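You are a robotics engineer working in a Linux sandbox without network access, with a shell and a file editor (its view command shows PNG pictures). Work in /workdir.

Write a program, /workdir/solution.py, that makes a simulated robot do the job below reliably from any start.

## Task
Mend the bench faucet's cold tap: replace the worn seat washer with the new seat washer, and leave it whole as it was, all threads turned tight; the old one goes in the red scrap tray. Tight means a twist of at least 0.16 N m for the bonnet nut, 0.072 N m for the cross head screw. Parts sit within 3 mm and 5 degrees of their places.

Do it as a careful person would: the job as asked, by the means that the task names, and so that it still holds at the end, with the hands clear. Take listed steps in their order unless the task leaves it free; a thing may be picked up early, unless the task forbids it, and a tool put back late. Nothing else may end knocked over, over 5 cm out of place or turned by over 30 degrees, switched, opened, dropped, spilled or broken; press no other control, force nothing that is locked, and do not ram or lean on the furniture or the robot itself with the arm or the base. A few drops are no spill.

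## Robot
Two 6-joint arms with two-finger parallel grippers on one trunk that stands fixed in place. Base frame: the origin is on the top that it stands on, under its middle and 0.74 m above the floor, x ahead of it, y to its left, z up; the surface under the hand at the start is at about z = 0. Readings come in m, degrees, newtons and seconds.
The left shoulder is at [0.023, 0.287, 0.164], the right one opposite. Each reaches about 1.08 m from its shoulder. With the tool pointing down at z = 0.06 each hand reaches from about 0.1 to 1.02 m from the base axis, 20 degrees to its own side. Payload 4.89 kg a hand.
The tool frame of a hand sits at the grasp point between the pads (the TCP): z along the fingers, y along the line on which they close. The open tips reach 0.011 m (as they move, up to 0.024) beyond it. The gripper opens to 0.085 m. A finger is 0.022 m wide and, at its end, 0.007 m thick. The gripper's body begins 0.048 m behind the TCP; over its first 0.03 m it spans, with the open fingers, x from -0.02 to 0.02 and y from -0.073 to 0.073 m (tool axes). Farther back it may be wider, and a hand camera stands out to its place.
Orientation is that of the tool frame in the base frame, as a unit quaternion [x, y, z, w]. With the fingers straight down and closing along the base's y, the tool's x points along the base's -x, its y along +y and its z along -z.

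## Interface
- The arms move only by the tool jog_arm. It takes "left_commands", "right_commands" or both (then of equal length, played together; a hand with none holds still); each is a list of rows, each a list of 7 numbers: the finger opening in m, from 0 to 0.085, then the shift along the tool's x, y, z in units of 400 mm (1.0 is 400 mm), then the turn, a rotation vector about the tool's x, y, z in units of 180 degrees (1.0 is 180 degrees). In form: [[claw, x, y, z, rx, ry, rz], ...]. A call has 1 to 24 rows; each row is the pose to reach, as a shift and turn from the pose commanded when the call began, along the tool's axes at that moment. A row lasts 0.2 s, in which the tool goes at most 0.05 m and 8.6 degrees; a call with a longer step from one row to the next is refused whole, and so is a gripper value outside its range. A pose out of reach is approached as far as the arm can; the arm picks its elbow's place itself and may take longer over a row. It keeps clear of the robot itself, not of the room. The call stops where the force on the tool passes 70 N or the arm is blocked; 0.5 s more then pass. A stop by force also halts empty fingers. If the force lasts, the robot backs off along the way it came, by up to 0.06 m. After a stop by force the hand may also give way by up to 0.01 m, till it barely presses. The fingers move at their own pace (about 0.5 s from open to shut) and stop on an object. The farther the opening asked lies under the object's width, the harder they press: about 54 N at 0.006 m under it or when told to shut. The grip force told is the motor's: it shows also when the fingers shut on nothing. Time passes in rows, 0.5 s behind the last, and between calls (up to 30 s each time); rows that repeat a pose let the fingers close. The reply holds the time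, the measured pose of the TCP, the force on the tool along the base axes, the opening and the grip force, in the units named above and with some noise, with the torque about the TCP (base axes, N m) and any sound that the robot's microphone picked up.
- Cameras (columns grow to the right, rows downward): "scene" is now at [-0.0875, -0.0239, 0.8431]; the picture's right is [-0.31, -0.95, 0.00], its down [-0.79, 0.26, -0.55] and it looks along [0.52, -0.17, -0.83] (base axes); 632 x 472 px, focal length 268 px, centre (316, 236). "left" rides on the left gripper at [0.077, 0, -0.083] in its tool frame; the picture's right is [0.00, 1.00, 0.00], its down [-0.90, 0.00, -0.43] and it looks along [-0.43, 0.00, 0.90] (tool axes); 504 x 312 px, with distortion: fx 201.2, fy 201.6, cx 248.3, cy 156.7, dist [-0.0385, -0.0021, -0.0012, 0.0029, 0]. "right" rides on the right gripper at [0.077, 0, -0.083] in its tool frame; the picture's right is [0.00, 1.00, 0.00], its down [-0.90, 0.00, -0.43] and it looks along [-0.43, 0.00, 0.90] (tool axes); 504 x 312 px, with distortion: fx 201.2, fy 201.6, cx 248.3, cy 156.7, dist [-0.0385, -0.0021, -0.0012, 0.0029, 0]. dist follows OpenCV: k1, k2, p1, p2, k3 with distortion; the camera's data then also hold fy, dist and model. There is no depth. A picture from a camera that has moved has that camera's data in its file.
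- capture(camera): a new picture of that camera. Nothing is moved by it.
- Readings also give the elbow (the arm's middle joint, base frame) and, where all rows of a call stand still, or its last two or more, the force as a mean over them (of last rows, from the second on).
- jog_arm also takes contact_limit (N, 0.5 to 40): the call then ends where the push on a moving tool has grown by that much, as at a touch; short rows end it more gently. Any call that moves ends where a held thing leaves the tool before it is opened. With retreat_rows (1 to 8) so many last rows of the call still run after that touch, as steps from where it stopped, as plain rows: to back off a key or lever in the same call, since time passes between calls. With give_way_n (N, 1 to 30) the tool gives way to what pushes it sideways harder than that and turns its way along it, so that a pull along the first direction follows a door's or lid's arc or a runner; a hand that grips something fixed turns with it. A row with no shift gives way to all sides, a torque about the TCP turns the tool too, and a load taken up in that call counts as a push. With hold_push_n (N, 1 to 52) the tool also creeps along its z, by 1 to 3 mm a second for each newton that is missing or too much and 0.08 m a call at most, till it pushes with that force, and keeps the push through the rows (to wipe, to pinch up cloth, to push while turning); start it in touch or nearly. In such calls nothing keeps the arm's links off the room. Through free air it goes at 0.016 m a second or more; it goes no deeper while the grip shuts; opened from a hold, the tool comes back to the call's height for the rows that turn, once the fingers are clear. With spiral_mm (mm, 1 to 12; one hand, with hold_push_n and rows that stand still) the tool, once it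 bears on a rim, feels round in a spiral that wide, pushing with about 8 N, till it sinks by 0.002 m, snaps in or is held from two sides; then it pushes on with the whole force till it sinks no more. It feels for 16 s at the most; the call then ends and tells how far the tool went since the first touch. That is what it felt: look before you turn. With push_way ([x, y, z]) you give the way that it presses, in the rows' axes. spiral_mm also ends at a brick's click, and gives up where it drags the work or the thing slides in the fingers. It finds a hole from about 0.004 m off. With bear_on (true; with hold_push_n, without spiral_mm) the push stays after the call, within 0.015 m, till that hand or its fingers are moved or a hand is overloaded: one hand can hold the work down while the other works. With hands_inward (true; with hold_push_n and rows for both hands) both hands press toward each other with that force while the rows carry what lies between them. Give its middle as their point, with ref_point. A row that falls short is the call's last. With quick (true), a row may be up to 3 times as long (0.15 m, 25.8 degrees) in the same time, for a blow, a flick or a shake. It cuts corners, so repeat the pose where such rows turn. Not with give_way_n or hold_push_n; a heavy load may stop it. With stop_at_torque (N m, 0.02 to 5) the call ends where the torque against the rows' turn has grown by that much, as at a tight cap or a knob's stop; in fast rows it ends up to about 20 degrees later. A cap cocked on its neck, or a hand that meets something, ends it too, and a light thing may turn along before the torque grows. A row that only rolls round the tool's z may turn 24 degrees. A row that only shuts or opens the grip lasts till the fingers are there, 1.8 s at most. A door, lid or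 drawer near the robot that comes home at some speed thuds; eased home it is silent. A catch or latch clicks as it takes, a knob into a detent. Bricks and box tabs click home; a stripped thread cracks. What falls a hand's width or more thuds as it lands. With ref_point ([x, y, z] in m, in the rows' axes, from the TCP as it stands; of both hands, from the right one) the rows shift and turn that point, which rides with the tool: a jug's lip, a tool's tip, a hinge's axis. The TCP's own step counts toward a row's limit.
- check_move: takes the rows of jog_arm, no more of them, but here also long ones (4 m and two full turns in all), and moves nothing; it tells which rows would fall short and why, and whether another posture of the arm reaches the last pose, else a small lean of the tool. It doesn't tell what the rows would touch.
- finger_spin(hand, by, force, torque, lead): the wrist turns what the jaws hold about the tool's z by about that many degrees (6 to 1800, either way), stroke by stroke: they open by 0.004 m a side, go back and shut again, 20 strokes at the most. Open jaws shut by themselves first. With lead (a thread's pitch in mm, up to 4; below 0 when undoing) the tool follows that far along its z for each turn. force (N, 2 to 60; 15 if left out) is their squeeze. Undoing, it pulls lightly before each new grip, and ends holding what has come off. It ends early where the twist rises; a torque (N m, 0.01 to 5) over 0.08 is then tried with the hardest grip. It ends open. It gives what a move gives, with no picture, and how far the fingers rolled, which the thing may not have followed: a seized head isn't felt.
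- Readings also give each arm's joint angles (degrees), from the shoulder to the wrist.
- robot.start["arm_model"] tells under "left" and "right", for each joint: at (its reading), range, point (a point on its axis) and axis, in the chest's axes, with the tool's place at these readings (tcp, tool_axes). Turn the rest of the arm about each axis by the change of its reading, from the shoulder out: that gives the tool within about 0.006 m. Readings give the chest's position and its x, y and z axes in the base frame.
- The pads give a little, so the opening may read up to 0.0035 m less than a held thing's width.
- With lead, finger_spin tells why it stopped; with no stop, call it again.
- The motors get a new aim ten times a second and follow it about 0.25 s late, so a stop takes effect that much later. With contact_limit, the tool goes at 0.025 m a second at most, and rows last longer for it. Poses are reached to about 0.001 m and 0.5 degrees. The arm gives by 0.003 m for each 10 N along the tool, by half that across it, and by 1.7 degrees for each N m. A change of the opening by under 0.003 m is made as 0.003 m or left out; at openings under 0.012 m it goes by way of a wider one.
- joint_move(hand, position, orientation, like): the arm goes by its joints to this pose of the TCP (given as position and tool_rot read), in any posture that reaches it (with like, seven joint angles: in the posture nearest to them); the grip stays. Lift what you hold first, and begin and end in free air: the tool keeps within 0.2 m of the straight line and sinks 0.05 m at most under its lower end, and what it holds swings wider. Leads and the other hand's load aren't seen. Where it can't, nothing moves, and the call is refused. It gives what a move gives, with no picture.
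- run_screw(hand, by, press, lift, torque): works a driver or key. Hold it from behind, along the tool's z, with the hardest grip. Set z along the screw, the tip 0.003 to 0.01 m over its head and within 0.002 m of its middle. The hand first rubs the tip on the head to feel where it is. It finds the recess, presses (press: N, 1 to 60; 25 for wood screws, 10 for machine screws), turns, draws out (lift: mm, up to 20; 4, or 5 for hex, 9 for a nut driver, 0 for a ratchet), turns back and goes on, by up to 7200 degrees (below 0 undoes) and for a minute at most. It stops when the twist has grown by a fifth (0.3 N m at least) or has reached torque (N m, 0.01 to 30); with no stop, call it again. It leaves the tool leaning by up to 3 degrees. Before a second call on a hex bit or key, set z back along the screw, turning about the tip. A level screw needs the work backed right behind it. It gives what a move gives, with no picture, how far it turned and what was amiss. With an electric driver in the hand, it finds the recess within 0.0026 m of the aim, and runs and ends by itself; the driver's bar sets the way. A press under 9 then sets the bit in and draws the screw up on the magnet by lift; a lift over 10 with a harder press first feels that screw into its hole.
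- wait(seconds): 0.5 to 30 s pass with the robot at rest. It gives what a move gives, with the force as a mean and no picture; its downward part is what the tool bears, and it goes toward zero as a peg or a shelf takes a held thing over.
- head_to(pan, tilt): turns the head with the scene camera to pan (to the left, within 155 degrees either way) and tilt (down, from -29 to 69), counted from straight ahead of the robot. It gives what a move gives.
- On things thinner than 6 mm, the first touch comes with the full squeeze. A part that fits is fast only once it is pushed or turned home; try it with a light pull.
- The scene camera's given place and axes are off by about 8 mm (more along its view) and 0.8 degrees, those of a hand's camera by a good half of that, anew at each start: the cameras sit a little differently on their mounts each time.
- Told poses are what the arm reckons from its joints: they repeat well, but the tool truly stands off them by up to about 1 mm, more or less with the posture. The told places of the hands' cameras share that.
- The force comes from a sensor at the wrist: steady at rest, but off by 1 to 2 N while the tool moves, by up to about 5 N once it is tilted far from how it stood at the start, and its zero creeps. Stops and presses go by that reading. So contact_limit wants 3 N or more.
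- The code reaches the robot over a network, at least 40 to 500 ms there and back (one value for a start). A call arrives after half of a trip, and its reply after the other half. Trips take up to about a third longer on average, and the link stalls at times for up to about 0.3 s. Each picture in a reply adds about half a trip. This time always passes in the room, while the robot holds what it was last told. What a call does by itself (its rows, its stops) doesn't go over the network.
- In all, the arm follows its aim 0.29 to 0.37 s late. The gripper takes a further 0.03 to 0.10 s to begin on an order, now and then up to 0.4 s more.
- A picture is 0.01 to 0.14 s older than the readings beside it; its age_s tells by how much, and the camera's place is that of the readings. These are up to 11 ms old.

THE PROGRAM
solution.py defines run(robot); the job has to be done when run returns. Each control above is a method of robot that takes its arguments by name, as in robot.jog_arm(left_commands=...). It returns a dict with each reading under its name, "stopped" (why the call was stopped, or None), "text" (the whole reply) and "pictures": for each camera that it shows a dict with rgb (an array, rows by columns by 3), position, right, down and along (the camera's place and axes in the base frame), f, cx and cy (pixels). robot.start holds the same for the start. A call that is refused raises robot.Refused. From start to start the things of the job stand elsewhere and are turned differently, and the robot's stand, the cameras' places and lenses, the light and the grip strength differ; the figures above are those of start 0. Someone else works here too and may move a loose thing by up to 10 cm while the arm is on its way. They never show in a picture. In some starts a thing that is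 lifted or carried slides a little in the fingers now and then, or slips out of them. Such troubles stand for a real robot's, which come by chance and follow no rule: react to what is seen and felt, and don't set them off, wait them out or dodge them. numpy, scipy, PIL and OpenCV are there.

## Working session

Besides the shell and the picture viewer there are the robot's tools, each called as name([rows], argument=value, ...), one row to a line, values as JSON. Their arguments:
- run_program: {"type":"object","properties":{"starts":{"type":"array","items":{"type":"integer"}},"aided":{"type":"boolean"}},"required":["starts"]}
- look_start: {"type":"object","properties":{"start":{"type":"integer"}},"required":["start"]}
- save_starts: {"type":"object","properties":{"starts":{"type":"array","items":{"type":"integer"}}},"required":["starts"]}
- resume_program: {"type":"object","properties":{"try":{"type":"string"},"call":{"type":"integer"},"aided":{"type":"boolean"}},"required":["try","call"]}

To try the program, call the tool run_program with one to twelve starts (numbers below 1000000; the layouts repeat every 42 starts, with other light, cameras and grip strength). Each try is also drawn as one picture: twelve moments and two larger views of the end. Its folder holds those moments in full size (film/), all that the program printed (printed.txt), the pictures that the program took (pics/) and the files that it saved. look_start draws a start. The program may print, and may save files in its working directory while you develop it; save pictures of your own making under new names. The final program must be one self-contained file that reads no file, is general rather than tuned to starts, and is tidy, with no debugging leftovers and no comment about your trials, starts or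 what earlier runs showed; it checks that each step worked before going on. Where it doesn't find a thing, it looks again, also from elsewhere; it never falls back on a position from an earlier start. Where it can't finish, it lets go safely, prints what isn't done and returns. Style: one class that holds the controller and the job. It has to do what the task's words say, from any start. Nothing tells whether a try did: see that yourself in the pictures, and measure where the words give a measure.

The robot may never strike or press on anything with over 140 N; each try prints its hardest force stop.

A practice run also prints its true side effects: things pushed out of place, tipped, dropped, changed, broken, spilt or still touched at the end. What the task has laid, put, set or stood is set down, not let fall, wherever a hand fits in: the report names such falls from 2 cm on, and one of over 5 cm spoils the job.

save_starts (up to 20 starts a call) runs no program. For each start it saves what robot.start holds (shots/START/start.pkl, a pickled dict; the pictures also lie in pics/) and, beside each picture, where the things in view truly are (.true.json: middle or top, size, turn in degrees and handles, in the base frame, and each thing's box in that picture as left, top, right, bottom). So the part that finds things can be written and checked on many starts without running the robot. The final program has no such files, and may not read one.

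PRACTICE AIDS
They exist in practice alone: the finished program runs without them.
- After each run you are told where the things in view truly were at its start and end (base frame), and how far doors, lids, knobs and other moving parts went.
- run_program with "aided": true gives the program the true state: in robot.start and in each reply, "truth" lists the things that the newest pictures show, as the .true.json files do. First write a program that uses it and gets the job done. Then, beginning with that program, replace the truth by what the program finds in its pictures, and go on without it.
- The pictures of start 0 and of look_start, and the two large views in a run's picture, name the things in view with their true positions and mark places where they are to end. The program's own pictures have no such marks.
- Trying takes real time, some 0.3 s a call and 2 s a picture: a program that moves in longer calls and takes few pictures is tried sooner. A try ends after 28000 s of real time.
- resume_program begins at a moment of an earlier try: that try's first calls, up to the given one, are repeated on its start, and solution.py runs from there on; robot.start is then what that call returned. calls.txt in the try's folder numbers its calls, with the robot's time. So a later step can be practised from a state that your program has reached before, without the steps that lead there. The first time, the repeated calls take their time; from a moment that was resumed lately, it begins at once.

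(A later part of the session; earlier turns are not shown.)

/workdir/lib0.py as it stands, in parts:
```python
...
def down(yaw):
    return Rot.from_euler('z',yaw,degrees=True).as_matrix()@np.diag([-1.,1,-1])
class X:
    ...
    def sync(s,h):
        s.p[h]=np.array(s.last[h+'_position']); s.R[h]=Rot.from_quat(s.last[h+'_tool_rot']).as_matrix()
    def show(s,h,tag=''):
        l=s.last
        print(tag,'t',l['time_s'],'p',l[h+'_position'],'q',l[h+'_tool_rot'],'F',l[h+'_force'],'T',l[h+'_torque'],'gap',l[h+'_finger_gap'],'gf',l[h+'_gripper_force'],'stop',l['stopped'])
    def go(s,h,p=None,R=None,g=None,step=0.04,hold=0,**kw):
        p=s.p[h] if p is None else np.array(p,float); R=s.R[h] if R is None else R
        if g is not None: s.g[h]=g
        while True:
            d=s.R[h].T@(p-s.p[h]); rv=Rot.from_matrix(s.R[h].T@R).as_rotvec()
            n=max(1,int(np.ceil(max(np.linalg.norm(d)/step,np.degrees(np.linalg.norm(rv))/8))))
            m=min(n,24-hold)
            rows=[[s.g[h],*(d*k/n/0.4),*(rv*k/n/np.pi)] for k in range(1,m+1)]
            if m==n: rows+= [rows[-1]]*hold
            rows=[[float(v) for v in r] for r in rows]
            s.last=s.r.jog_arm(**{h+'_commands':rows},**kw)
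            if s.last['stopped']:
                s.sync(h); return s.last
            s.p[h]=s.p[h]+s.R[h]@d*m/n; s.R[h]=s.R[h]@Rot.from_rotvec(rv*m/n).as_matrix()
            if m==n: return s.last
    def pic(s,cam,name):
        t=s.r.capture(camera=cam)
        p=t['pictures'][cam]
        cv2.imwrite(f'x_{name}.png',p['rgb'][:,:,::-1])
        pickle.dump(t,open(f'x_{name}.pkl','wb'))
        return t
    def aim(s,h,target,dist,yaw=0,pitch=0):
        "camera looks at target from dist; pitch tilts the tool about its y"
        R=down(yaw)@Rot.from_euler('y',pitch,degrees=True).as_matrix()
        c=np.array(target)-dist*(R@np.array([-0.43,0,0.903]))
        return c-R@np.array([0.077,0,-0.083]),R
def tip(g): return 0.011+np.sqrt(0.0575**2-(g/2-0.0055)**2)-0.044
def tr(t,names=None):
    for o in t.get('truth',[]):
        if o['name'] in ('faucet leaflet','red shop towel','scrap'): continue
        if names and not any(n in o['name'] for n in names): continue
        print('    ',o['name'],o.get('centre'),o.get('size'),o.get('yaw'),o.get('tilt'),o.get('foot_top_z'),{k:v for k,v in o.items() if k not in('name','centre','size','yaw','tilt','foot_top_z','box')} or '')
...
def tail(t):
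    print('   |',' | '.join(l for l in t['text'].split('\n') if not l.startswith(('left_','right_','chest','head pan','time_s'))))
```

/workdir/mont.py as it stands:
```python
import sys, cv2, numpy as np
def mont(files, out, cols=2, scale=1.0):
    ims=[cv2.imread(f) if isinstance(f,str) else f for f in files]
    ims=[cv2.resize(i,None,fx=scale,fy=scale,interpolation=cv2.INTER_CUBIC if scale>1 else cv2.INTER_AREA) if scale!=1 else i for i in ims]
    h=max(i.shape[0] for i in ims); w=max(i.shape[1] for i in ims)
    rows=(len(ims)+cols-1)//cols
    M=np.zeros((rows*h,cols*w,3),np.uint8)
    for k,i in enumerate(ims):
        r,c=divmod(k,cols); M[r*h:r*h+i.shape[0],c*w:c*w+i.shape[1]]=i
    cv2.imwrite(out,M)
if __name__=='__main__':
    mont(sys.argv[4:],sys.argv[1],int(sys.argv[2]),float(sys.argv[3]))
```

View /workdir/v/m.png

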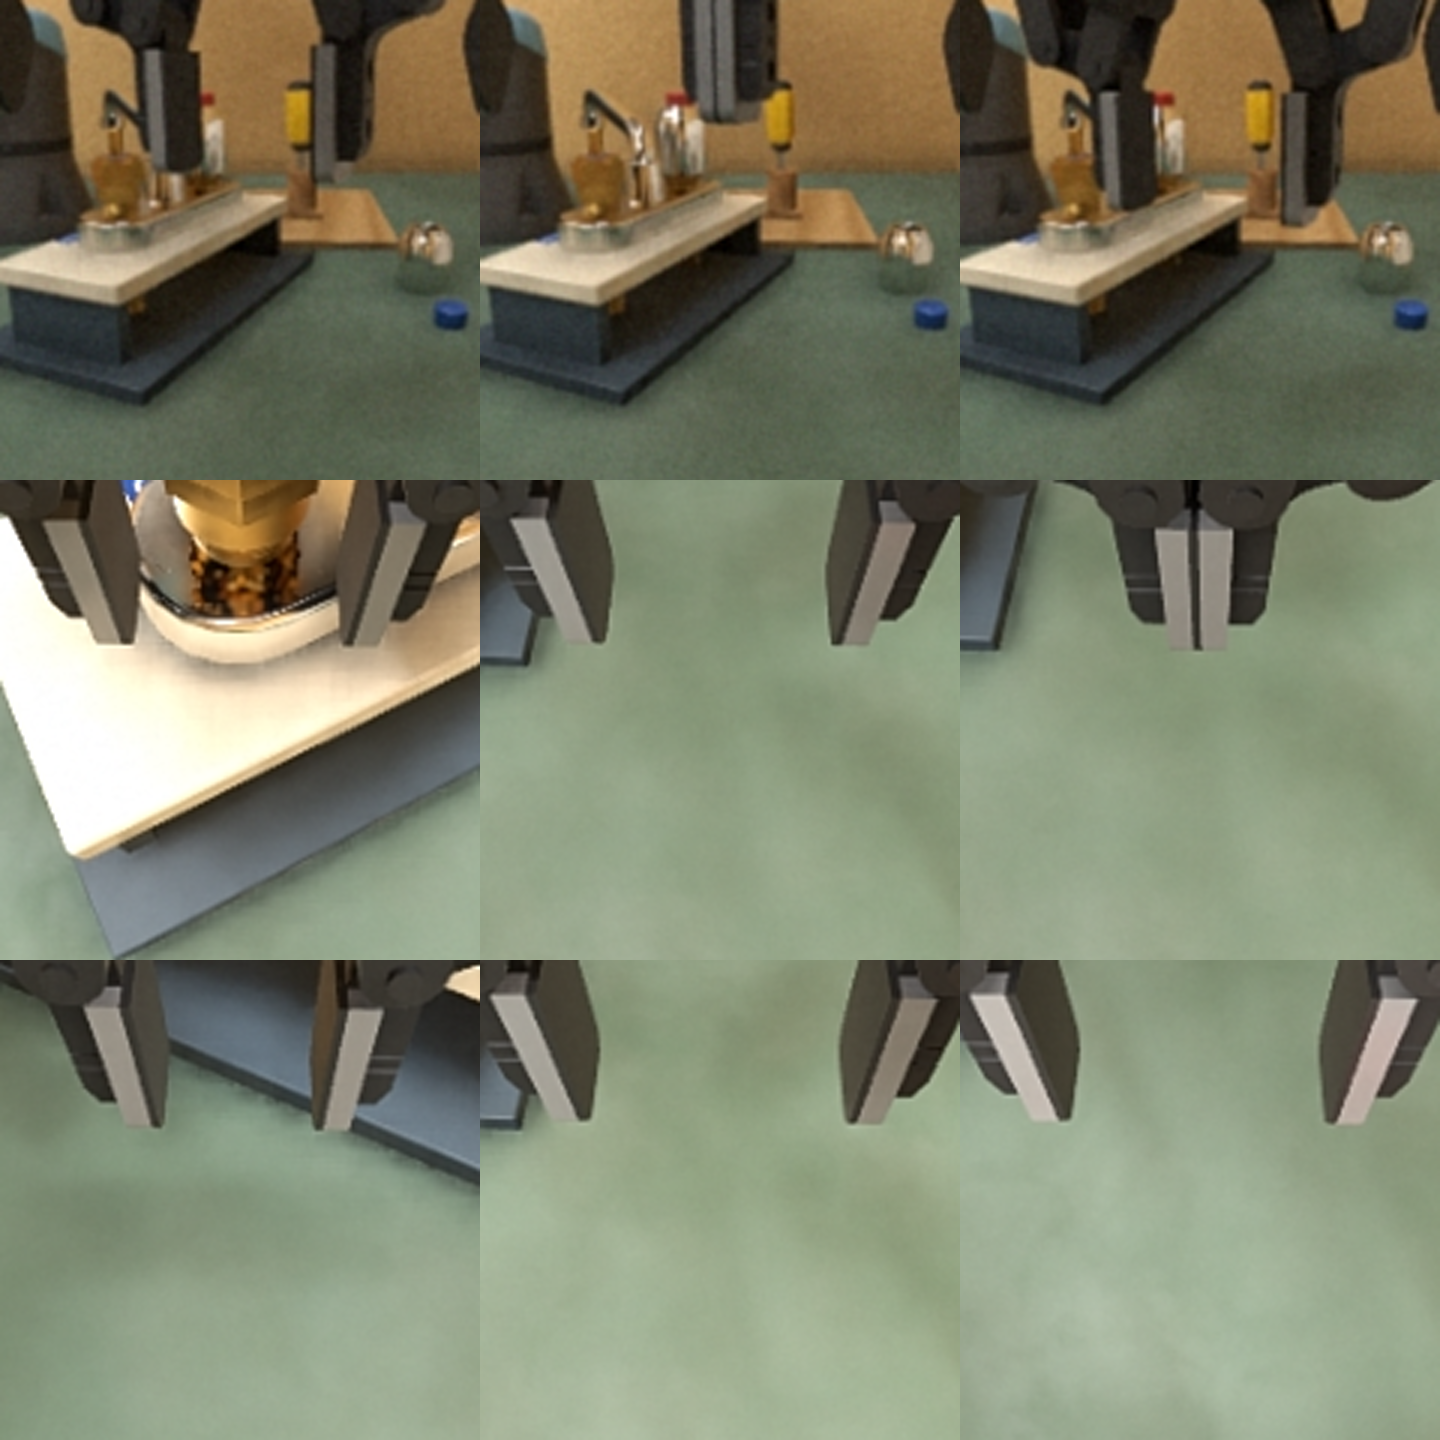

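```bash
cd /workdir; python3 - <<'EOF'
s=open('lib0.py').read()
a=s.index("    def go(s"); b=s.index("    def pic(s")
s=s[:a]+'''    def heading(s,h,p):
        sg=1 if h=='left' else -1
        d=np.array(p[:2])-[0.06,0.42*sg]
        return np.degrees(np.arctan2(d[1],d[0])+sg*np.arcsin(min(1,0.1333/np.linalg.norm(d))))
    def split(s,h,p,R):
        z=R[:,2]; ax=np.cross([0,0,-1.],z); n=np.linalg.norm(ax)
        lean=ax/n*np.arctan2(n,-z[2]) if n>1e-9 else np.zeros(3)
        F=Rot.from_rotvec(-lean).as_matrix()@R
        yaw=np.degrees(np.arctan2(-F[1,0],-F[0,0])); th=s.heading(h,p)
        return lean,th+(yaw-th+180)%360-180
    def yaw(s,h): return s.split(h,s.p[h],s.R[h])[1]
    def go(s,h,p=None,R=None,g=None,step=0.04,hold=0,turn=8,**kw):
        p=s.p[h] if p is None else np.array(p,float); R=s.R[h] if R is None else R
        if g is not None: s.g[h]=g
        p0=s.p[h].copy(); l0,y0=s.split(h,p0,s.R[h]); l1,y1=s.split(h,p,R)
        assert abs(y1-s.heading(h,p))<174,(y1,s.heading(h,p))
        n=max(1,int(np.ceil(max(np.linalg.norm(p-p0)/step,np.hypot(y1-y0,np.degrees(np.linalg.norm(l1-l0)))/turn))))
        path=[(p0+(p-p0)*u,Rot.from_rotvec(l0+(l1-l0)*u).as_matrix()@down(y0+(y1-y0)*u)) for u in np.arange(1,n+1)/n]
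        path+=[path[-1]]*hold
        per=min(24,int(170/max(1e-6,abs(y1-y0)/n))) 
        while path:
            part,path=path[:per],path[per:]
            rows=[[float(v) for v in (s.g[h],*(s.R[h].T@(q-s.p[h])/0.4),*(Rot.from_matrix(s.R[h].T@Q).as_rotvec()/np.pi))] for q,Q in part]
            s.last=s.r.jog_arm(**{h+'_commands':rows},**kw)
            if s.last['stopped']:
                s.sync(h)
                if 'contact_limit' not in kw and 'stop_at_torque' not in kw: raise RuntimeError(s.last['stopped'])
                return s.last
            s.p[h],s.R[h]=part[-1]
            if 'hold_push_n' in kw or 'give_way_n' in kw: s.sync(h)
            elif np.linalg.norm(s.p[h]-s.last[h+'_position'])>0.01: raise RuntimeError('off '+s.last['text'])
        return s.last
'''+s[b:]
open('lib0.py','w').write(s)
EOF
cat lib0.py > solution.py; cat >> solution.py <<'EOF'
def run(robot):
    t0=time.time()
    x=X(robot); h='left'; x.g[h]=0.0
    H=np.array([0.3075,-0.040,0.0]); Z=np.array([0,0,1.])
    x.go(h,H+0.13*Z,down(106)); x.go(h,H+0.175*Z,step=0.01); x.show(h); t=x.pic('right','r0'); tr(t,['nut','cart','wash'])
    P=np.array([0.48,0.05,0])
    x.go(h,H+0.23*Z); x.go(h,P+0.23*Z,down(0));x.go(h,P+0.04*Z);x.go(h,P+0.025*Z,step=0.002,contact_limit=4); x.show(h,'down')
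    x.go(h,g=0.045,hold=3); x.go(h,P+0.07*Z); t=x.pic(h,'n0'); tr(t,['nut'])
    x.go(h,P+0.22*Z); x.go(h,H+0.22*Z,down(66)); x.go(h,H+0.16*Z,hold=2); t=x.pic(h,'c0'); tr(t,['cart','wash']); x.pic('right','r1')
    x.go(h,H+(0.121+tip(0.008))*Z,g=0.025,hold=2); x.go(h,g=0.0,hold=4); x.show(h,'grip'); t=x.pic(h,'c1')
    for k in range(6):
        x.go(h,x.p[h]+0.002*Z,hold=1); x.show(h,'pull')
    t=x.pic('right','r2'); tr(t,['cart','wash'])
    x.go(h,x.p[h]+0.02*Z,hold=1); t=x.pic('right','r3'); tr(t,['cart','wash'])
    P=np.array([0.44,-0.04,0])
    x.go(h,H+0.23*Z); x.go(h,P+0.23*Z,down(0));x.go(h,P+0.06*Z);x.go(h,P+0.04*Z,step=0.002,contact_limit=4); x.show(h,'down')
    x.go(h,g=0.03,hold=3); x.go(h,P+0.08*Z); t=x.pic(h,'c2'); tr(t,['cart'])
    x.go(h,P+0.22*Z,g=0.05); x.go(h,H+0.22*Z,down(66)); x.go(h,H+0.14*Z,hold=2); t=x.pic(h,'w0'); tr(t,['cart','wash']); x.pic('right','r4')
    x.go(h,H+0.2*Z)
    p,R=x.aim(h,H+0.1*Z,0.135,66,25); x.go(h,[p[0],p[1],0.2],R); x.go(h,p,R,hold=2); t=x.pic(h,f'w1'); 
    x.go(h,H+0.2*Z,down(66))
    print('real',time.time()-t0)
EOF
```

```text
(no output)
```

resume_program(try="009_start4", call=141, aided=true)

```text
start 4: the program ran to its end; ended at 660 s after 44 calls; force stops 0; side effects: none; picture: runs/011_start4/film.png
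truly, at the start (base frame, m): bench faucet middle [0.301, 0.018, 0.077], turned -114.0 degrees; new seat washer middle [0.24, 0.387, 0.015], turned 81.0 degrees; fluted cold handle middle [0.308, -0.04, 0.116], turned -114.0 degrees; blue button cap middle [0.308, -0.04, 0.144], turned -114.0 degrees; scrap top [0.31, -0.283, 0.004], turned -103.0 degrees; faucet leaflet middle [0.616, 0.075, 0.133], turned -90.0 degrees; short cross screwdriver middle [0.376, 0.357, 0.086], turned -80.0 degrees; red scrap tray middle [0.31, -0.283, 0.011], turned -103.0 degrees
truly, at the end (base frame, m): bench faucet middle [0.301, 0.018, 0.077], turned -114.0 degrees; fluted cold handle middle [0.442, 0.219, 0.024], turned -179.0 degrees; blue button cap middle [0.441, 0.149, 0.007], turned -114.0 degrees; cold stem cartridge middle [0.442, -0.042, 0.021], turned -180.0 degrees; bonnet nut middle [0.48, 0.051, 0.013], turned -90.0 degrees; worn seat washer middle [0.307, -0.04, 0.096], turned -114.0 degrees; scrap top [0.31, -0.283, 0.004], turned -103.0 degrees; red scrap tray middle [0.31, -0.283, 0.011], turned -103.0 degrees; faucet leaflet middle [0.616, 0.075, 0.133], turned -90.0 degrees; short cross screwdriver middle [0.377, 0.356, 0.086], turned -80.0 degrees; red shop towel middle [0.323, -0.524, 0.018], its own corners [[0.279, -0.515, 0.001], [0.243, -0.582, 0.015], [0.361, -0.673, 0.003], [0.341, -0.397, 0.001]], 33% lying open; faucet parts board middle [0.313, 0.366, 0.03], turned -80.0 degrees
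 [0.307, -0.041, 0.156] [0.028, 0.032, 0.026] 16.0 1 [0.142, 0.169] 
down t 618.3 p [0.4796, 0.0518, 0.0327] q [-0.003, 1.0, 0.001, -0.001] F [0.1, -0.3, 0.3] T [0.0, 0.02, 0.0] gap 0.0281 gf 38.7 stop stopped in row 6 (left hand): the force on the tool changed by as much as was asked; the commanded pose now lies on the row's line, as far along as the tool got
     bonnet nut [0.48, 0.051, 0.013] [0.028, 0.032, 0.026] -90.0 0 [0.0, 0.027] 
     cold stem cartridge [0.307, -0.04, 0.114] [0.021, 0.021, 0.041] -114.0 0 [0.093, 0.134] 
grip t 630.7 p [0.3065, -0.0404, 0.1454] q [-0.545, 0.839, 0.0, 0.001] F [-2.1, 1.1, -0.5] T [-0.03, 0.07, -0.01] gap 0.0089 gf 38.9 stop None
pull t 631.9 p [0.3066, -0.0404, 0.1454] q [-0.545, 0.839, 0.001, 0.0] F [-2.8, -0.2, -5.5] T [-0.02, 0.09, -0.03] gap 0.0089 gf 38.4 stop None
pull t 633.0 p [0.3066, -0.0404, 0.1454] q [-0.545, 0.839, 0.001, 0.0] F [-2.0, -1.3, -10.3] T [-0.06, 0.03, -0.02] gap 0.0089 gf 38.5 stop None
pull t 634.0 p [0.3066, -0.0403, 0.1454] q [-0.545, 0.839, 0.001, 0.0] F [-1.2, -2.6, -15.4] T [-0.07, 0.01, 0.0] gap 0.0089 gf 39.4 stop None
pull t 635.1 p [0.3071, -0.0405, 0.1537] q [-0.545, 0.839, 0.0, 0.002] F [0.4, -0.1, -1.3] T [-0.02, 0.06, -0.01] gap 0.0089 gf 39.0 stop None
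pull t 636.2 p [0.307, -0.0402, 0.1555] q [-0.545, 0.839, 0.0, 0.002] F [0.2, -0.3, -0.9] T [0.02, 0.04, -0.02] gap 0.0089 gf 38.1 stop None
pull t 637.2 p [0.3071, -0.0406, 0.1575] q [-0.545, 0.839, 0.0, 0.002] F [0.2, -0.2, -1.2] T [0.01, 0.03, -0.01] gap 0.0089 gf 38.8 stop None
     cold stem cartridge [0.308, -0.04, 0.126] [0.021, 0.021, 0.041] -114.0 0 [0.105, 0.146] 
     worn seat washer [0.307, -0.04, 0.096] [0.014, 0.014, 0.011] -114.0 0 [0.09, 0.101] 
     cold stem cartridge [0.308, -0.04, 0.146] [0.021, 0.021, 0.041] -114.0 0 [0.125, 0.166] 
     worn seat washer [0.307, -0.04, 0.096] [0.014, 0.014, 0.011] -114.0 0 [0.09, 0.101] 
down t 645.7 p [0.4402, -0.0415, 0.0525] q [-0.001, 1.0, 0.0, 0.002] F [0.4, 0.0, 0.2] T [-0.05, 0.09, 0.0] gap 0.0089 gf 38.5 stop stopped in row 7 (left hand): the force on the tool changed by as much as was asked; the commanded pose now lies on the row's line, as far along as the tool got
     cold stem cartridge [0.442, -0.042, 0.021] [0.021, 0.021, 0.041] -180.0 0 [0.0, 0.041] 
     cold stem cartridge [0.442, -0.042, 0.021] [0.021, 0.021, 0.041] -180.0 0 [0.0, 0.041] 
     worn seat washer [0.307, -0.04, 0.096] [0.014, 0.014, 0.011] -114.0 0 [0.09, 0.101] 
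real 50.977662324905396
```

```bash
cd /workdir; cat runs/011*/printed.txt | cut -c1-170|head -8; python3 -c "
import cv2
from mont import mont
d='runs/011_start4/'
mont([cv2.imread(d+f'x_{i}.png')[::-1,::-1][80:240,172:332].copy() for i in ('r1','r3','r4','n0','c0','c1','c2','w0','w1')],'v/m.png',3,3)
"
```

```text
 t 609.1 p [0.3072, -0.0399, 0.1751] q [0.801, -0.599, -0.001, -0.002] F [0.7, -0.3, -1.8] T [0.03, 0.09, 0.0] gap 0.0281 gf 39.0 stop None
     cold stem cartridge [0.307, -0.04, 0.114] [0.021, 0.021, 0.041] -114.0 0 [0.093, 0.134] 
     bonnet nut [0.307, -0.041, 0.156] [0.028, 0.032, 0.026] 16.0 1 [0.142, 0.169] 
down t 618.3 p [0.4796, 0.0518, 0.0327] q [-0.003, 1.0, 0.001, -0.001] F [0.1, -0.3, 0.3] T [0.0, 0.02, 0.0] gap 0.0281 gf 38.7 stop stopped in row 6 (left hand): the for
     bonnet nut [0.48, 0.051, 0.013] [0.028, 0.032, 0.026] -90.0 0 [0.0, 0.027] 
     cold stem cartridge [0.307, -0.04, 0.114] [0.021, 0.021, 0.041] -114.0 0 [0.093, 0.134] 
grip t 630.7 p [0.3065, -0.0404, 0.1454] q [-0.545, 0.839, 0.0, 0.001] F [-2.1, 1.1, -0.5] T [-0.03, 0.07, -0.01] gap 0.0089 gf 38.9 stop None
pull t 631.9 p [0.3066, -0.0404, 0.1454] q [-0.545, 0.839, 0.001, 0.0] F [-2.8, -0.2, -5.5] T [-0.02, 0.09, -0.03] gap 0.0089 gf 38.4 stop None
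```

View /workdir/v/m.png

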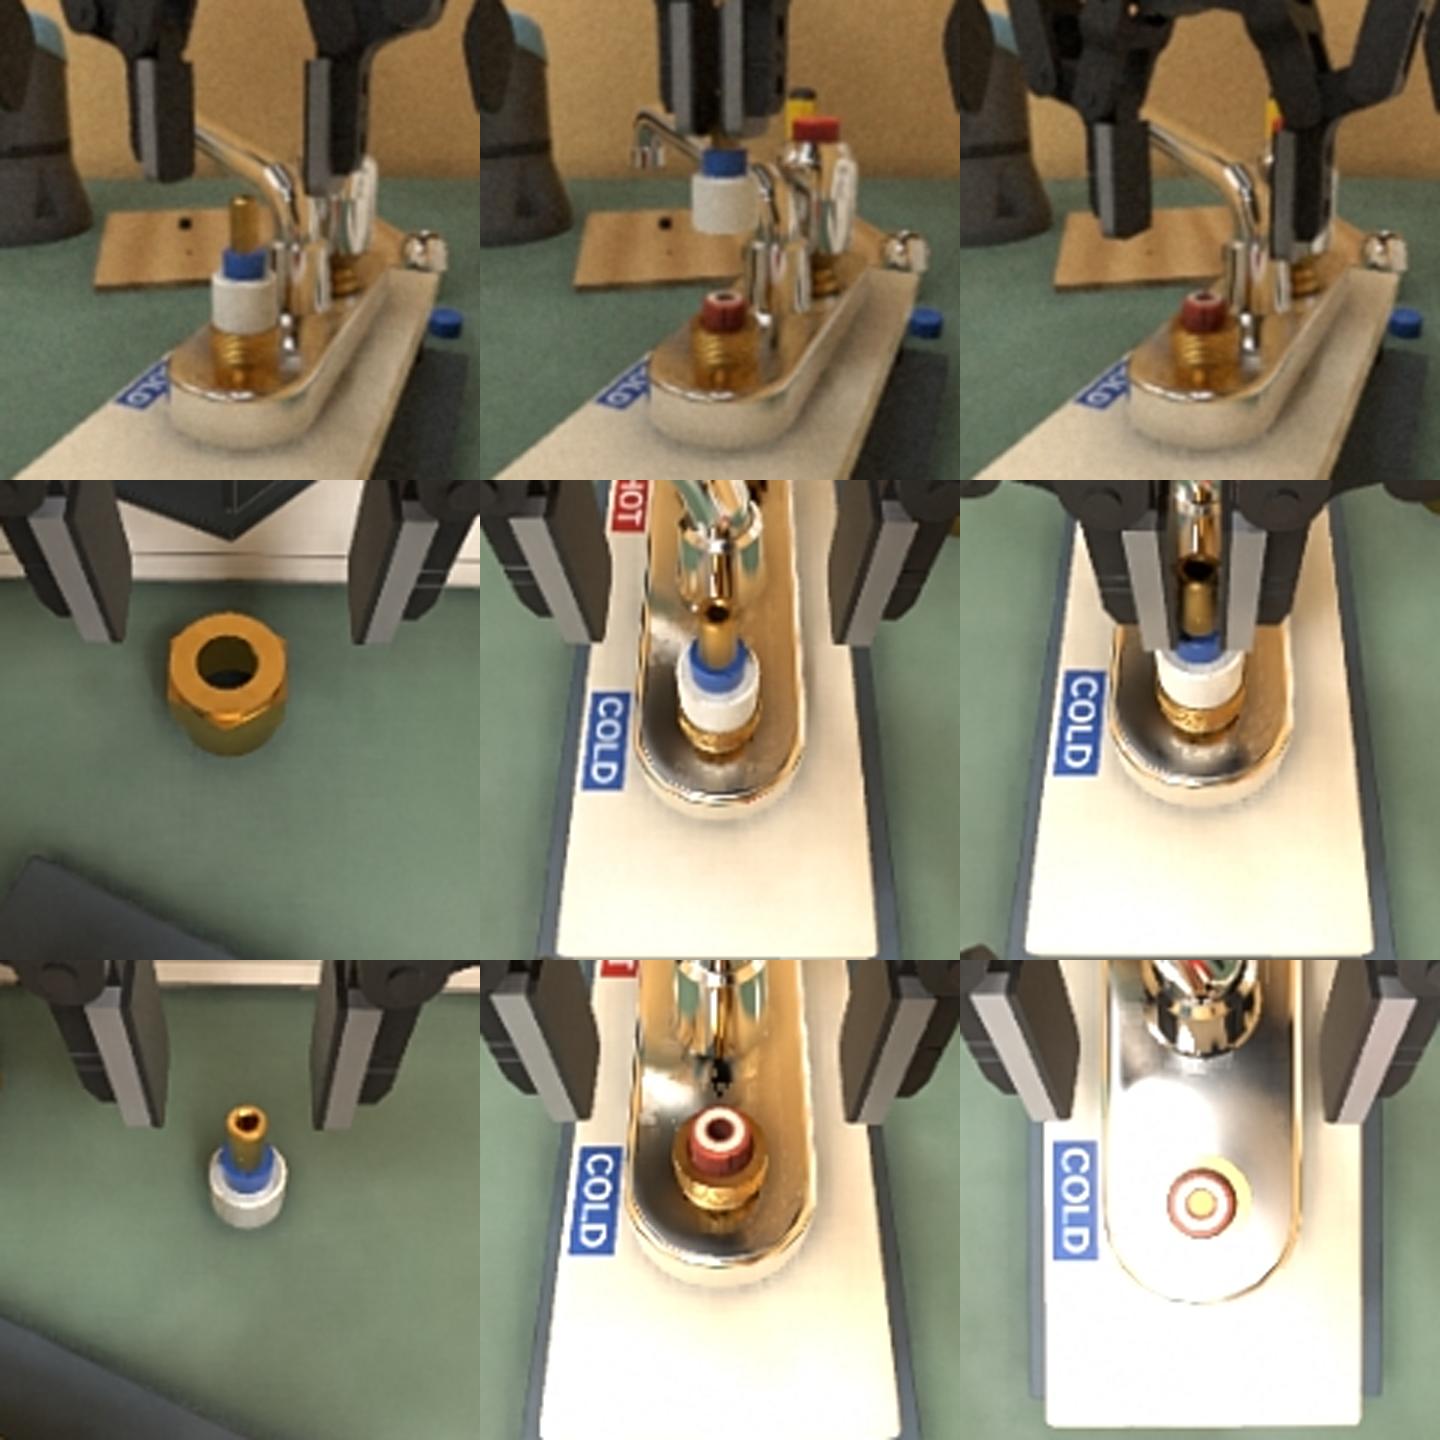

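```bash
cd /workdir; cat lib0.py > solution.py; cat >> solution.py <<'EOF'
def run(robot):
    x=X(robot); h='left'; x.g[h]=0.03
    H=np.array([0.3073,-0.0402,0.0]); Z=np.array([0,0,1.])
    x.go(h,H+0.14*Z,down(66)); x.go(h,H+(0.0945+tip(0.014))*Z,hold=2); x.go(h,g=0.011,hold=4); x.show(h,'grip'); t=x.pic(h,'w0')
    for k in range(4):
        x.go(h,x.p[h]+0.002*Z,hold=1); x.show(h,'pull')
    x.go(h,x.p[h]+0.02*Z,hold=1); t=x.pic('right','r0'); tr(t,['wash']); x.pic(h,'w1')
    P=np.array([0.48,0.11,0])
    x.go(h,H+0.23*Z); x.go(h,P+0.23*Z,down(0));x.go(h,P+0.04*Z);x.go(h,P+0.02*Z,step=0.002,contact_limit=4); x.show(h,'down')
    x.go(h,g=0.03,hold=3); x.go(h,P+0.05*Z); t=x.pic(h,'w2'); tr(t,['wash'])
    x.go(h,P+0.23*Z); x.go(h,H+0.23*Z,down(66)); x.go(h,H+0.125*Z,hold=2); x.pic(h,'w3'); x.go(h,H+0.23*Z)
    W=np.array([0.24,0.387,0])
    x.go(h,W+0.23*Z,down(0)); x.show(h); print(x.last['left_joint angles']); x.go(h,W+0.05*Z,hold=2); t=x.pic(h,'w4'); tr(t,['wash'])
    x.go(h,W+(0.0135+tip(0.014))*Z,hold=2); x.go(h,g=0.011,hold=4); x.show(h,'grip'); t=x.pic(h,'w5')
    x.go(h,W+0.06*Z,step=0.01); x.show(h); x.pic(h,'w6'); x.go(h,W+0.23*Z); x.go(h,H+0.23*Z,down(66)); x.go(h,H+0.128*Z,hold=2); t=x.pic('right','r1'); tr(t,['wash'])
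    x.go(h,H+0.115*Z,step=0.001,contact_limit=4); x.show(h,'down'); tail(x.last); t=x.pic('right','r2'); tr(t,['wash'])
    for k in range(3):
        x.go(h,x.p[h]-0.002*Z,hold=1); x.show(h,'push'); tail(x.last)
    t=x.pic('right','r3'); tr(t,['wash'])
    x.go(h,x.p[h]+0.005*Z,hold=1); x.go(h,g=0.03,hold=3); x.go(h,H+0.14*Z,hold=1); t=x.pic(h,'w7'); tr(t,['wash'])
EOF
```

```text
(no output)
```

resume_program(try="011_start4", call=185, aided=true)

```text
start 4: the program crashed; ended at 692 s after 25 calls; force stops 0; side effects: none; picture: runs/012_start4/film.png
truly, at the start (base frame, m): bench faucet middle [0.301, 0.018, 0.077], turned -114.0 degrees; new seat washer middle [0.24, 0.387, 0.015], turned 81.0 degrees; fluted cold handle middle [0.308, -0.04, 0.116], turned -114.0 degrees; blue button cap middle [0.308, -0.04, 0.144], turned -114.0 degrees; scrap top [0.31, -0.283, 0.004], turned -103.0 degrees; faucet leaflet middle [0.616, 0.075, 0.133], turned -90.0 degrees; short cross screwdriver middle [0.376, 0.357, 0.086], turned -80.0 degrees; red scrap tray middle [0.31, -0.283, 0.011], turned -103.0 degrees
truly, at the end (base frame, m): bench faucet middle [0.301, 0.018, 0.077], turned -114.0 degrees; fluted cold handle middle [0.442, 0.219, 0.024], turned -179.0 degrees; blue button cap middle [0.441, 0.149, 0.007], turned -114.0 degrees; cold stem cartridge middle [0.442, -0.042, 0.021], turned -180.0 degrees; bonnet nut middle [0.48, 0.051, 0.013], turned -90.0 degrees; worn seat washer middle [0.48, 0.11, 0.006], turned -180.0 degrees; scrap top [0.31, -0.283, 0.004], turned -103.0 degrees; short cross screwdriver middle [0.377, 0.356, 0.086], turned -80.0 degrees; faucet parts board middle [0.313, 0.366, 0.03], turned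 -80.0 degrees; red scrap tray middle [0.31, -0.283, 0.011], turned -103.0 degrees; faucet leaflet middle [0.616, 0.075, 0.133], turned -90.0 degrees; red shop towel middle [0.323, -0.524, 0.018], its own corners [[0.279, -0.515, 0.001], [0.243, -0.582, 0.015], [0.361, -0.673, 0.003], [0.341, -0.397, 0.001]], 33% lying open
, -0.0399, 0.1264] q [-0.543, 0.84, 0.0, -0.003] F [0.6, 0.2, -0.6] T [-0.05, 0.09, -0.02] gap 0.0132 gf 6.6 stop None
     worn seat washer [0.307, -0.04, 0.123] [0.014, 0.014, 0.011] -114.0 0 [0.118, 0.129] 
down t 677.8 p [0.4789, 0.1101, 0.0285] q [0.001, 1.0, 0.002, -0.003] F [0.5, 0.0, 0.0] T [0.0, 0.07, 0.0] gap 0.0132 gf 6.9 stop stopped in row 8 (left hand): the force on the tool changed by as much as was asked; the commanded pose now lies on the row's line, as far along as the tool got
     worn seat washer [0.48, 0.11, 0.006] [0.014, 0.014, 0.011] -180.0 0 [0.0, 0.011] 
 t 690.7 p [0.2397, 0.3864, 0.2279] q [-0.001, 1.0, -0.004, 0.002] F [0.9, -0.2, -0.7] T [0.02, 0.11, 0.0] gap 0.0295 gf 0.0 stop None
[-37.4, -58.1, 0.0, 136.1, 77.9, 89.6, -37.4]
Traceback (most recent call last):
  File "solution.py", line 82, in run
    x.go(h,W+0.23*Z,down(0)); x.show(h); print(x.last['left_joint angles']); x.go(h,W+0.05*Z,hold=2); t=x.pic(h,'w4'); tr(t,['wash'])
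                                                                             ~~~~^^^^^^^^^^^^^^^^^^^
  File "solution.py", line 46, in go
    elif np.linalg.norm(s.p[h]-s.last[h+'_position'])>0.01: raise RuntimeError('off '+s.last['text'])
                                                            ^^^^^^^^^^^^^^^^^^^^^^^^^^^^^^^^^^^^^^^^^
RuntimeError: off time_s: 692.0
left_position: [0.24, 0.3872, 0.1374]
left_tool_rot: [-0.001, 1.0, -0.002, 0.001]
left_force: [0.7, 0.1, -0.7]
left_torque: [-0.04, 0.11, 0.01]
left_finger_gap: 0.0295
left_gripper_force: 0.3
left_joint angles: [-37.1, -60.0, 0.0, 149.6, 89.5, 89.8, -37.0]
left_elbow: [-0.229, 0.192, 0.377]
left hand out of reach, approached as far as the arm can: row 3 (row 3: the arm would meet the robot's body; short by 0.016 m and 0.0 degrees)
right_position: [0.3083, -0.1113, 0.1788]
right_tool_rot: [-0.64, 0.642, 0.3, 0.299]
right_force: [1.0, -1.5, 0.6]
right_torque: [0.1, 0.06, 0.08]
right_finger_gap: 0.0852
right_gripper_force: 0.0
right_joint angles: [-2.5, -26.9, 0.0, 148.2, 118.3, 40.0, -93.7]
right_elbow: [-0.1319, -0.4041, 0.5431]
left joints allow a turn about the tool's z of: [0.0, 0.0]
chest position: [-0.0002, -0.0001, 0.1639]
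chest axes: [[1.0, 0.0, 0.0], [0.0, 1.0, 0.0], [0.0, 0.0, 1.0]]
head pan, tilt: [-5.3, 63.2]
```

```bash
cd /workdir; cat runs/012*/printed.txt | cut -c1-170|head -14; python3 -c "
import cv2
from mont import mont
d='runs/012_start4/'
mont([cv2.imread(d+f'x_{i}.png')[::-1,::-1][90:210,192:312].copy() for i in ('w0','w1','r0','w2','w3','w4','w6','r1','w7')],'v/m.png',3,3.5)
"
```

```text
grip t 664.4 p [0.3068, -0.0398, 0.1184] q [-0.543, 0.84, 0.001, -0.004] F [0.2, 0.2, -0.8] T [-0.05, 0.05, 0.01] gap 0.0132 gf 7.3 stop None
pull t 665.6 p [0.307, -0.0399, 0.1205] q [-0.543, 0.84, 0.0, -0.003] F [0.2, 0.4, -0.8] T [-0.08, 0.05, -0.01] gap 0.0132 gf 7.5 stop None
pull t 666.7 p [0.307, -0.0399, 0.1224] q [-0.543, 0.84, 0.0, -0.003] F [0.3, 0.2, -0.4] T [-0.06, 0.06, 0.0] gap 0.0132 gf 6.6 stop None
pull t 667.8 p [0.3068, -0.0398, 0.1244] q [-0.543, 0.84, 0.0, -0.003] F [0.0, 0.2, -0.5] T [-0.04, 0.01, 0.0] gap 0.0132 gf 7.6 stop None
pull t 668.8 p [0.3069, -0.0399, 0.1264] q [-0.543, 0.84, 0.0, -0.003] F [0.6, 0.2, -0.6] T [-0.05, 0.09, -0.02] gap 0.0132 gf 6.6 stop None
     worn seat washer [0.307, -0.04, 0.123] [0.014, 0.014, 0.011] -114.0 0 [0.118, 0.129] 
down t 677.8 p [0.4789, 0.1101, 0.0285] q [0.001, 1.0, 0.002, -0.003] F [0.5, 0.0, 0.0] T [0.0, 0.07, 0.0] gap 0.0132 gf 6.9 stop stopped in row 8 (left hand): the force 
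     worn seat washer [0.48, 0.11, 0.006] [0.014, 0.014, 0.011] -180.0 0 [0.0, 0.011] 
 t 690.7 p [0.2397, 0.3864, 0.2279] q [-0.001, 1.0, -0.004, 0.002] F [0.9, -0.2, -0.7] T [0.02, 0.11, 0.0] gap 0.0295 gf 0.0 stop None
[-37.4, -58.1, 0.0, 136.1, 77.9, 89.6, -37.4]
Traceback (most recent call last):
Traceback (most recent call last):
  File "<string>", line 5, in <module>
    mont([cv2.imread(d+f'x_{i}.png')[::-1,::-1][90:210,192:312].copy() for i in ('w0','w1','r0','w2','w3','w4','w6','r1','w7')],'v/m.png',3,3.5)
          ~~~~~~~~~~~~~~~~~~~~~~~~~~^^^^^^^^^^^
TypeError: 'NoneType' object is not subscriptable
```

View /workdir/v/m.png

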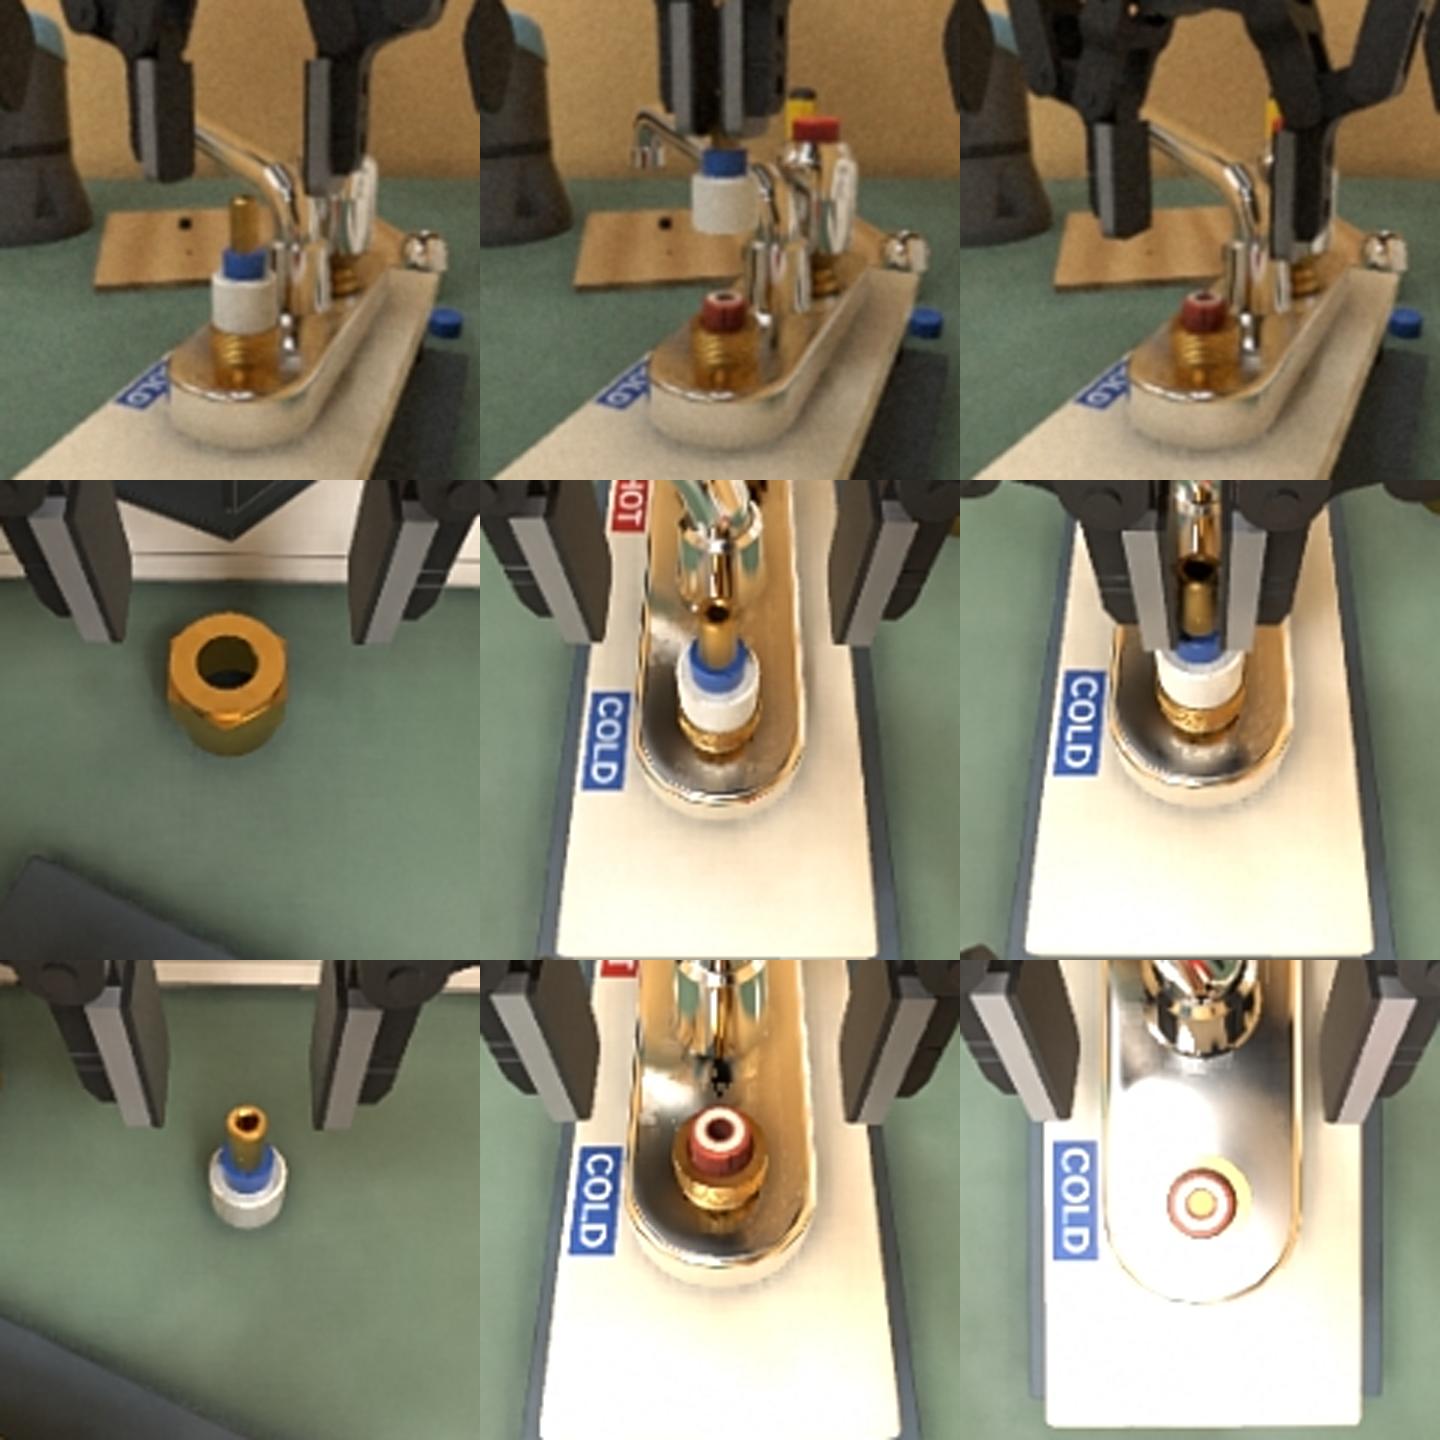

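```bash
cd /workdir; cat lib0.py > solution.py; cat >> solution.py <<'EOF'
def chk(x,h,poses):
    rows=[[float(v) for v in (0.03,*(x.R[h].T@(np.array(q)-x.p[h])/0.4),*(Rot.from_matrix(x.R[h].T@Q).as_rotvec()/np.pi))] for q,Q in poses]
    t=x.r.check_move(**{h+'_commands':rows}); return t
def run(robot):
    x=X(robot); h='right'
    H=np.array([0.3073,-0.0402,0.0]); Z=np.array([0,0,1.])
    t=chk(x,'left',[([0.33,0.42,0.2],down(0)),([0.33,0.42,0.03],down(0))]); print(t)
    for r in (0.28,0.26,0.24,0.22,0.2):
        t=chk(x,'left',[([0.06+r,0.42,0.25],down(0)),([0.06+r,0.42,0.03],down(0))]); print(r,t['text'][:300])
    x.go('left',[0.35,0.35,0.3]); x.go('left',[0.48,0.4,0.48]); print(x.last['left_joint angles'])
    x.go(h,[0.31,-0.15,0.26]); x.go(h,[0.31,-0.04,0.26],down(90),0.03)
    for q in ([0.188,0.442],[0.25,0.448],[0.25,0.47],[0.3,0.47],[0.16,0.33],[0.16,0.25]):
        t=chk(x,h,[([*q,0.22],down(90)),([*q,0.03],down(90))]); print(q,t['text'][:300])
    W=np.array([0.24,0.387,0])
    x.go(h,W+0.24*Z,down(90)); x.show(h); print(x.last['right_joint angles']); x.go(h,W+0.05*Z,hold=2); t=x.pic(h,'w4'); tr(t,['wash']); x.pic('scene','sc')
    x.go(h,W+(0.0135+tip(0.014))*Z,hold=2); x.go(h,g=0.009,hold=4); x.show(h,'grip'); t=x.pic(h,'w5')
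    x.go(h,W+0.06*Z,step=0.01); x.show(h); x.pic(h,'w6'); x.go(h,W+0.23*Z); x.go(h,H+0.23*Z,down(66)); x.go(h,H+0.128*Z,hold=2); t=x.pic(h,'r1'); tr(t,['wash'])
    x.go(h,H+0.115*Z,step=0.001,contact_limit=4); x.show(h,'down'); tail(x.last); t=x.pic(h,'r2'); tr(t,['wash'])
    for k in range(3):
        x.go(h,x.p[h]-0.002*Z,hold=1); x.show(h,'push'); tail(x.last)
    t=x.pic(h,'r3'); tr(t,['wash'])
    x.go(h,x.p[h]+0.005*Z,hold=1); x.go(h,g=0.03,hold=3); x.go(h,H+0.14*Z,hold=1); t=x.pic(h,'w7'); tr(t,['wash'])
EOF
tail -4 runs/012_start4/calls.txt
```

```text
207 686.4 s capture
208 687.7 s jog_arm
209 690.7 s jog_arm
210 692.0 s jog_arm
```

resume_program(try="012_start4", call=209, aided=true)

```text
start 4: the program ran to its end; ended at 726 s after 39 calls; force stops 0; side effects: none; picture: runs/013_start4/film.png
truly, at the start (base frame, m): bench faucet middle [0.301, 0.018, 0.077], turned -114.0 degrees; new seat washer middle [0.24, 0.387, 0.015], turned 81.0 degrees; fluted cold handle middle [0.308, -0.04, 0.116], turned -114.0 degrees; blue button cap middle [0.308, -0.04, 0.144], turned -114.0 degrees; scrap top [0.31, -0.283, 0.004], turned -103.0 degrees; faucet leaflet middle [0.616, 0.075, 0.133], turned -90.0 degrees; short cross screwdriver middle [0.376, 0.357, 0.086], turned -80.0 degrees; red scrap tray middle [0.31, -0.283, 0.011], turned -103.0 degrees
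truly, at the end (base frame, m): bench faucet middle [0.301, 0.018, 0.077], turned -114.0 degrees; new seat washer middle [0.307, -0.04, 0.096], turned 57.0 degrees; fluted cold handle middle [0.442, 0.219, 0.024], turned -179.0 degrees; blue button cap middle [0.441, 0.149, 0.007], turned -114.0 degrees; cold stem cartridge middle [0.442, -0.042, 0.021], turned -180.0 degrees; bonnet nut middle [0.48, 0.051, 0.013], turned -90.0 degrees; worn seat washer middle [0.48, 0.11, 0.006], turned -180.0 degrees; scrap top [0.31, -0.283, 0.004], turned -103.0 degrees; red scrap tray middle [0.31, -0.283, 0.011], turned -103.0 degrees; faucet leaflet middle [0.616, 0.075, 0.133], turned -90.0 degrees; short cross screwdriver middle [0.377, 0.356, 0.086], turned -80.0 degrees; faucet parts board middle [0.313, 0.366, 0.03], turned -80.0 degrees
3 p [0.2395, 0.3876, 0.2394] q [-0.706, 0.708, -0.002, 0.0] F [0.4, -0.4, 0.0] T [0.04, 0.03, -0.01] gap 0.0305 gf 0.1 stop None
[68.2, 50.5, 0.0, 32.5, 82.9, 90.3, -21.6]
     new seat washer [0.242, 0.387, 0.015] [0.014, 0.014, 0.011] 81.0 0 [0.009, 0.02] 
     worn seat washer [0.48, 0.11, 0.006] [0.014, 0.014, 0.011] -180.0 0 [0.0, 0.011] 
grip t 707.8 p [0.2402, 0.3874, 0.0382] q [-0.706, 0.708, -0.002, 0.001] F [-0.3, 0.2, 0.3] T [-0.04, -0.04, 0.03] gap 0.0127 gf 13.4 stop None
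 t 709.3 p [0.2402, 0.3872, 0.0599] q [-0.706, 0.708, -0.002, 0.001] F [0.0, -0.2, -0.5] T [0.03, -0.02, -0.03] gap 0.0127 gf 13.5 stop None
     new seat washer [0.307, -0.041, 0.105] [0.014, 0.014, 0.011] 58.0 1 [0.099, 0.111] 
     worn seat washer [0.48, 0.11, 0.006] [0.014, 0.014, 0.011] -180.0 0 [0.0, 0.011] 
down t 718.5 p [0.3072, -0.0392, 0.12] q [-0.544, 0.839, 0.001, -0.002] F [0.1, 0.8, -0.5] T [0.01, 0.01, 0.0] gap 0.0127 gf 12.9 stop stopped in row 11 (right hand): the force on the tool changed by as much as was asked; the commanded pose now lies on the row's line, as far along as the tool got
   | right joints allow a turn about the tool's z of: [200.0, -140.0] | stopped in row 11 (right hand): the force on the tool changed by as much as was asked; the commanded pose now lies on the row's line, as far along as the tool got
     new seat washer [0.307, -0.04, 0.097] [0.014, 0.014, 0.011] 58.0 1 [0.091, 0.102] 
     worn seat washer [0.48, 0.11, 0.006] [0.014, 0.014, 0.011] -180.0 0 [0.0, 0.011] 
push t 719.7 p [0.3072, -0.0397, 0.1192] q [-0.544, 0.839, 0.002, 0.0] F [0.1, 3.4, 2.3] T [0.01, -0.03, 0.0] gap 0.0127 gf 12.9 stop None
   | right joints allow a turn about the tool's z of: [200.0, -140.0]
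push t 720.8 p [0.3072, -0.0395, 0.119] q [-0.544, 0.839, 0.0, -0.001] F [-1.8, -0.2, 7.3] T [-0.09, -0.03, -0.01] gap 0.0127 gf 13.2 stop None
   | right joints allow a turn about the tool's z of: [200.0, -140.0]
push t 721.9 p [0.3072, -0.0395, 0.1188] q [-0.544, 0.839, 0.001, -0.001] F [-2.2, 2.0, 9.6] T [-0.02, -0.04, 0.0] gap 0.0127 gf 13.1 stop None
   | right joints allow a turn about the tool's z of: [200.0, -140.0]
     new seat washer [0.307, -0.04, 0.096] [0.014, 0.014, 0.011] 57.0 0 [0.09, 0.101] 
     worn seat washer [0.48, 0.11, 0.006] [0.014, 0.014, 0.011] -180.0 0 [0.0, 0.011] 
     new seat washer [0.307, -0.04, 0.096] [0.014, 0.014, 0.011] 57.0 0 [0.09, 0.101] 
     worn seat washer [0.48, 0.11, 0.006] [0.014, 0.014, 0.011] -180.0 0 [0.0, 0.011]
```

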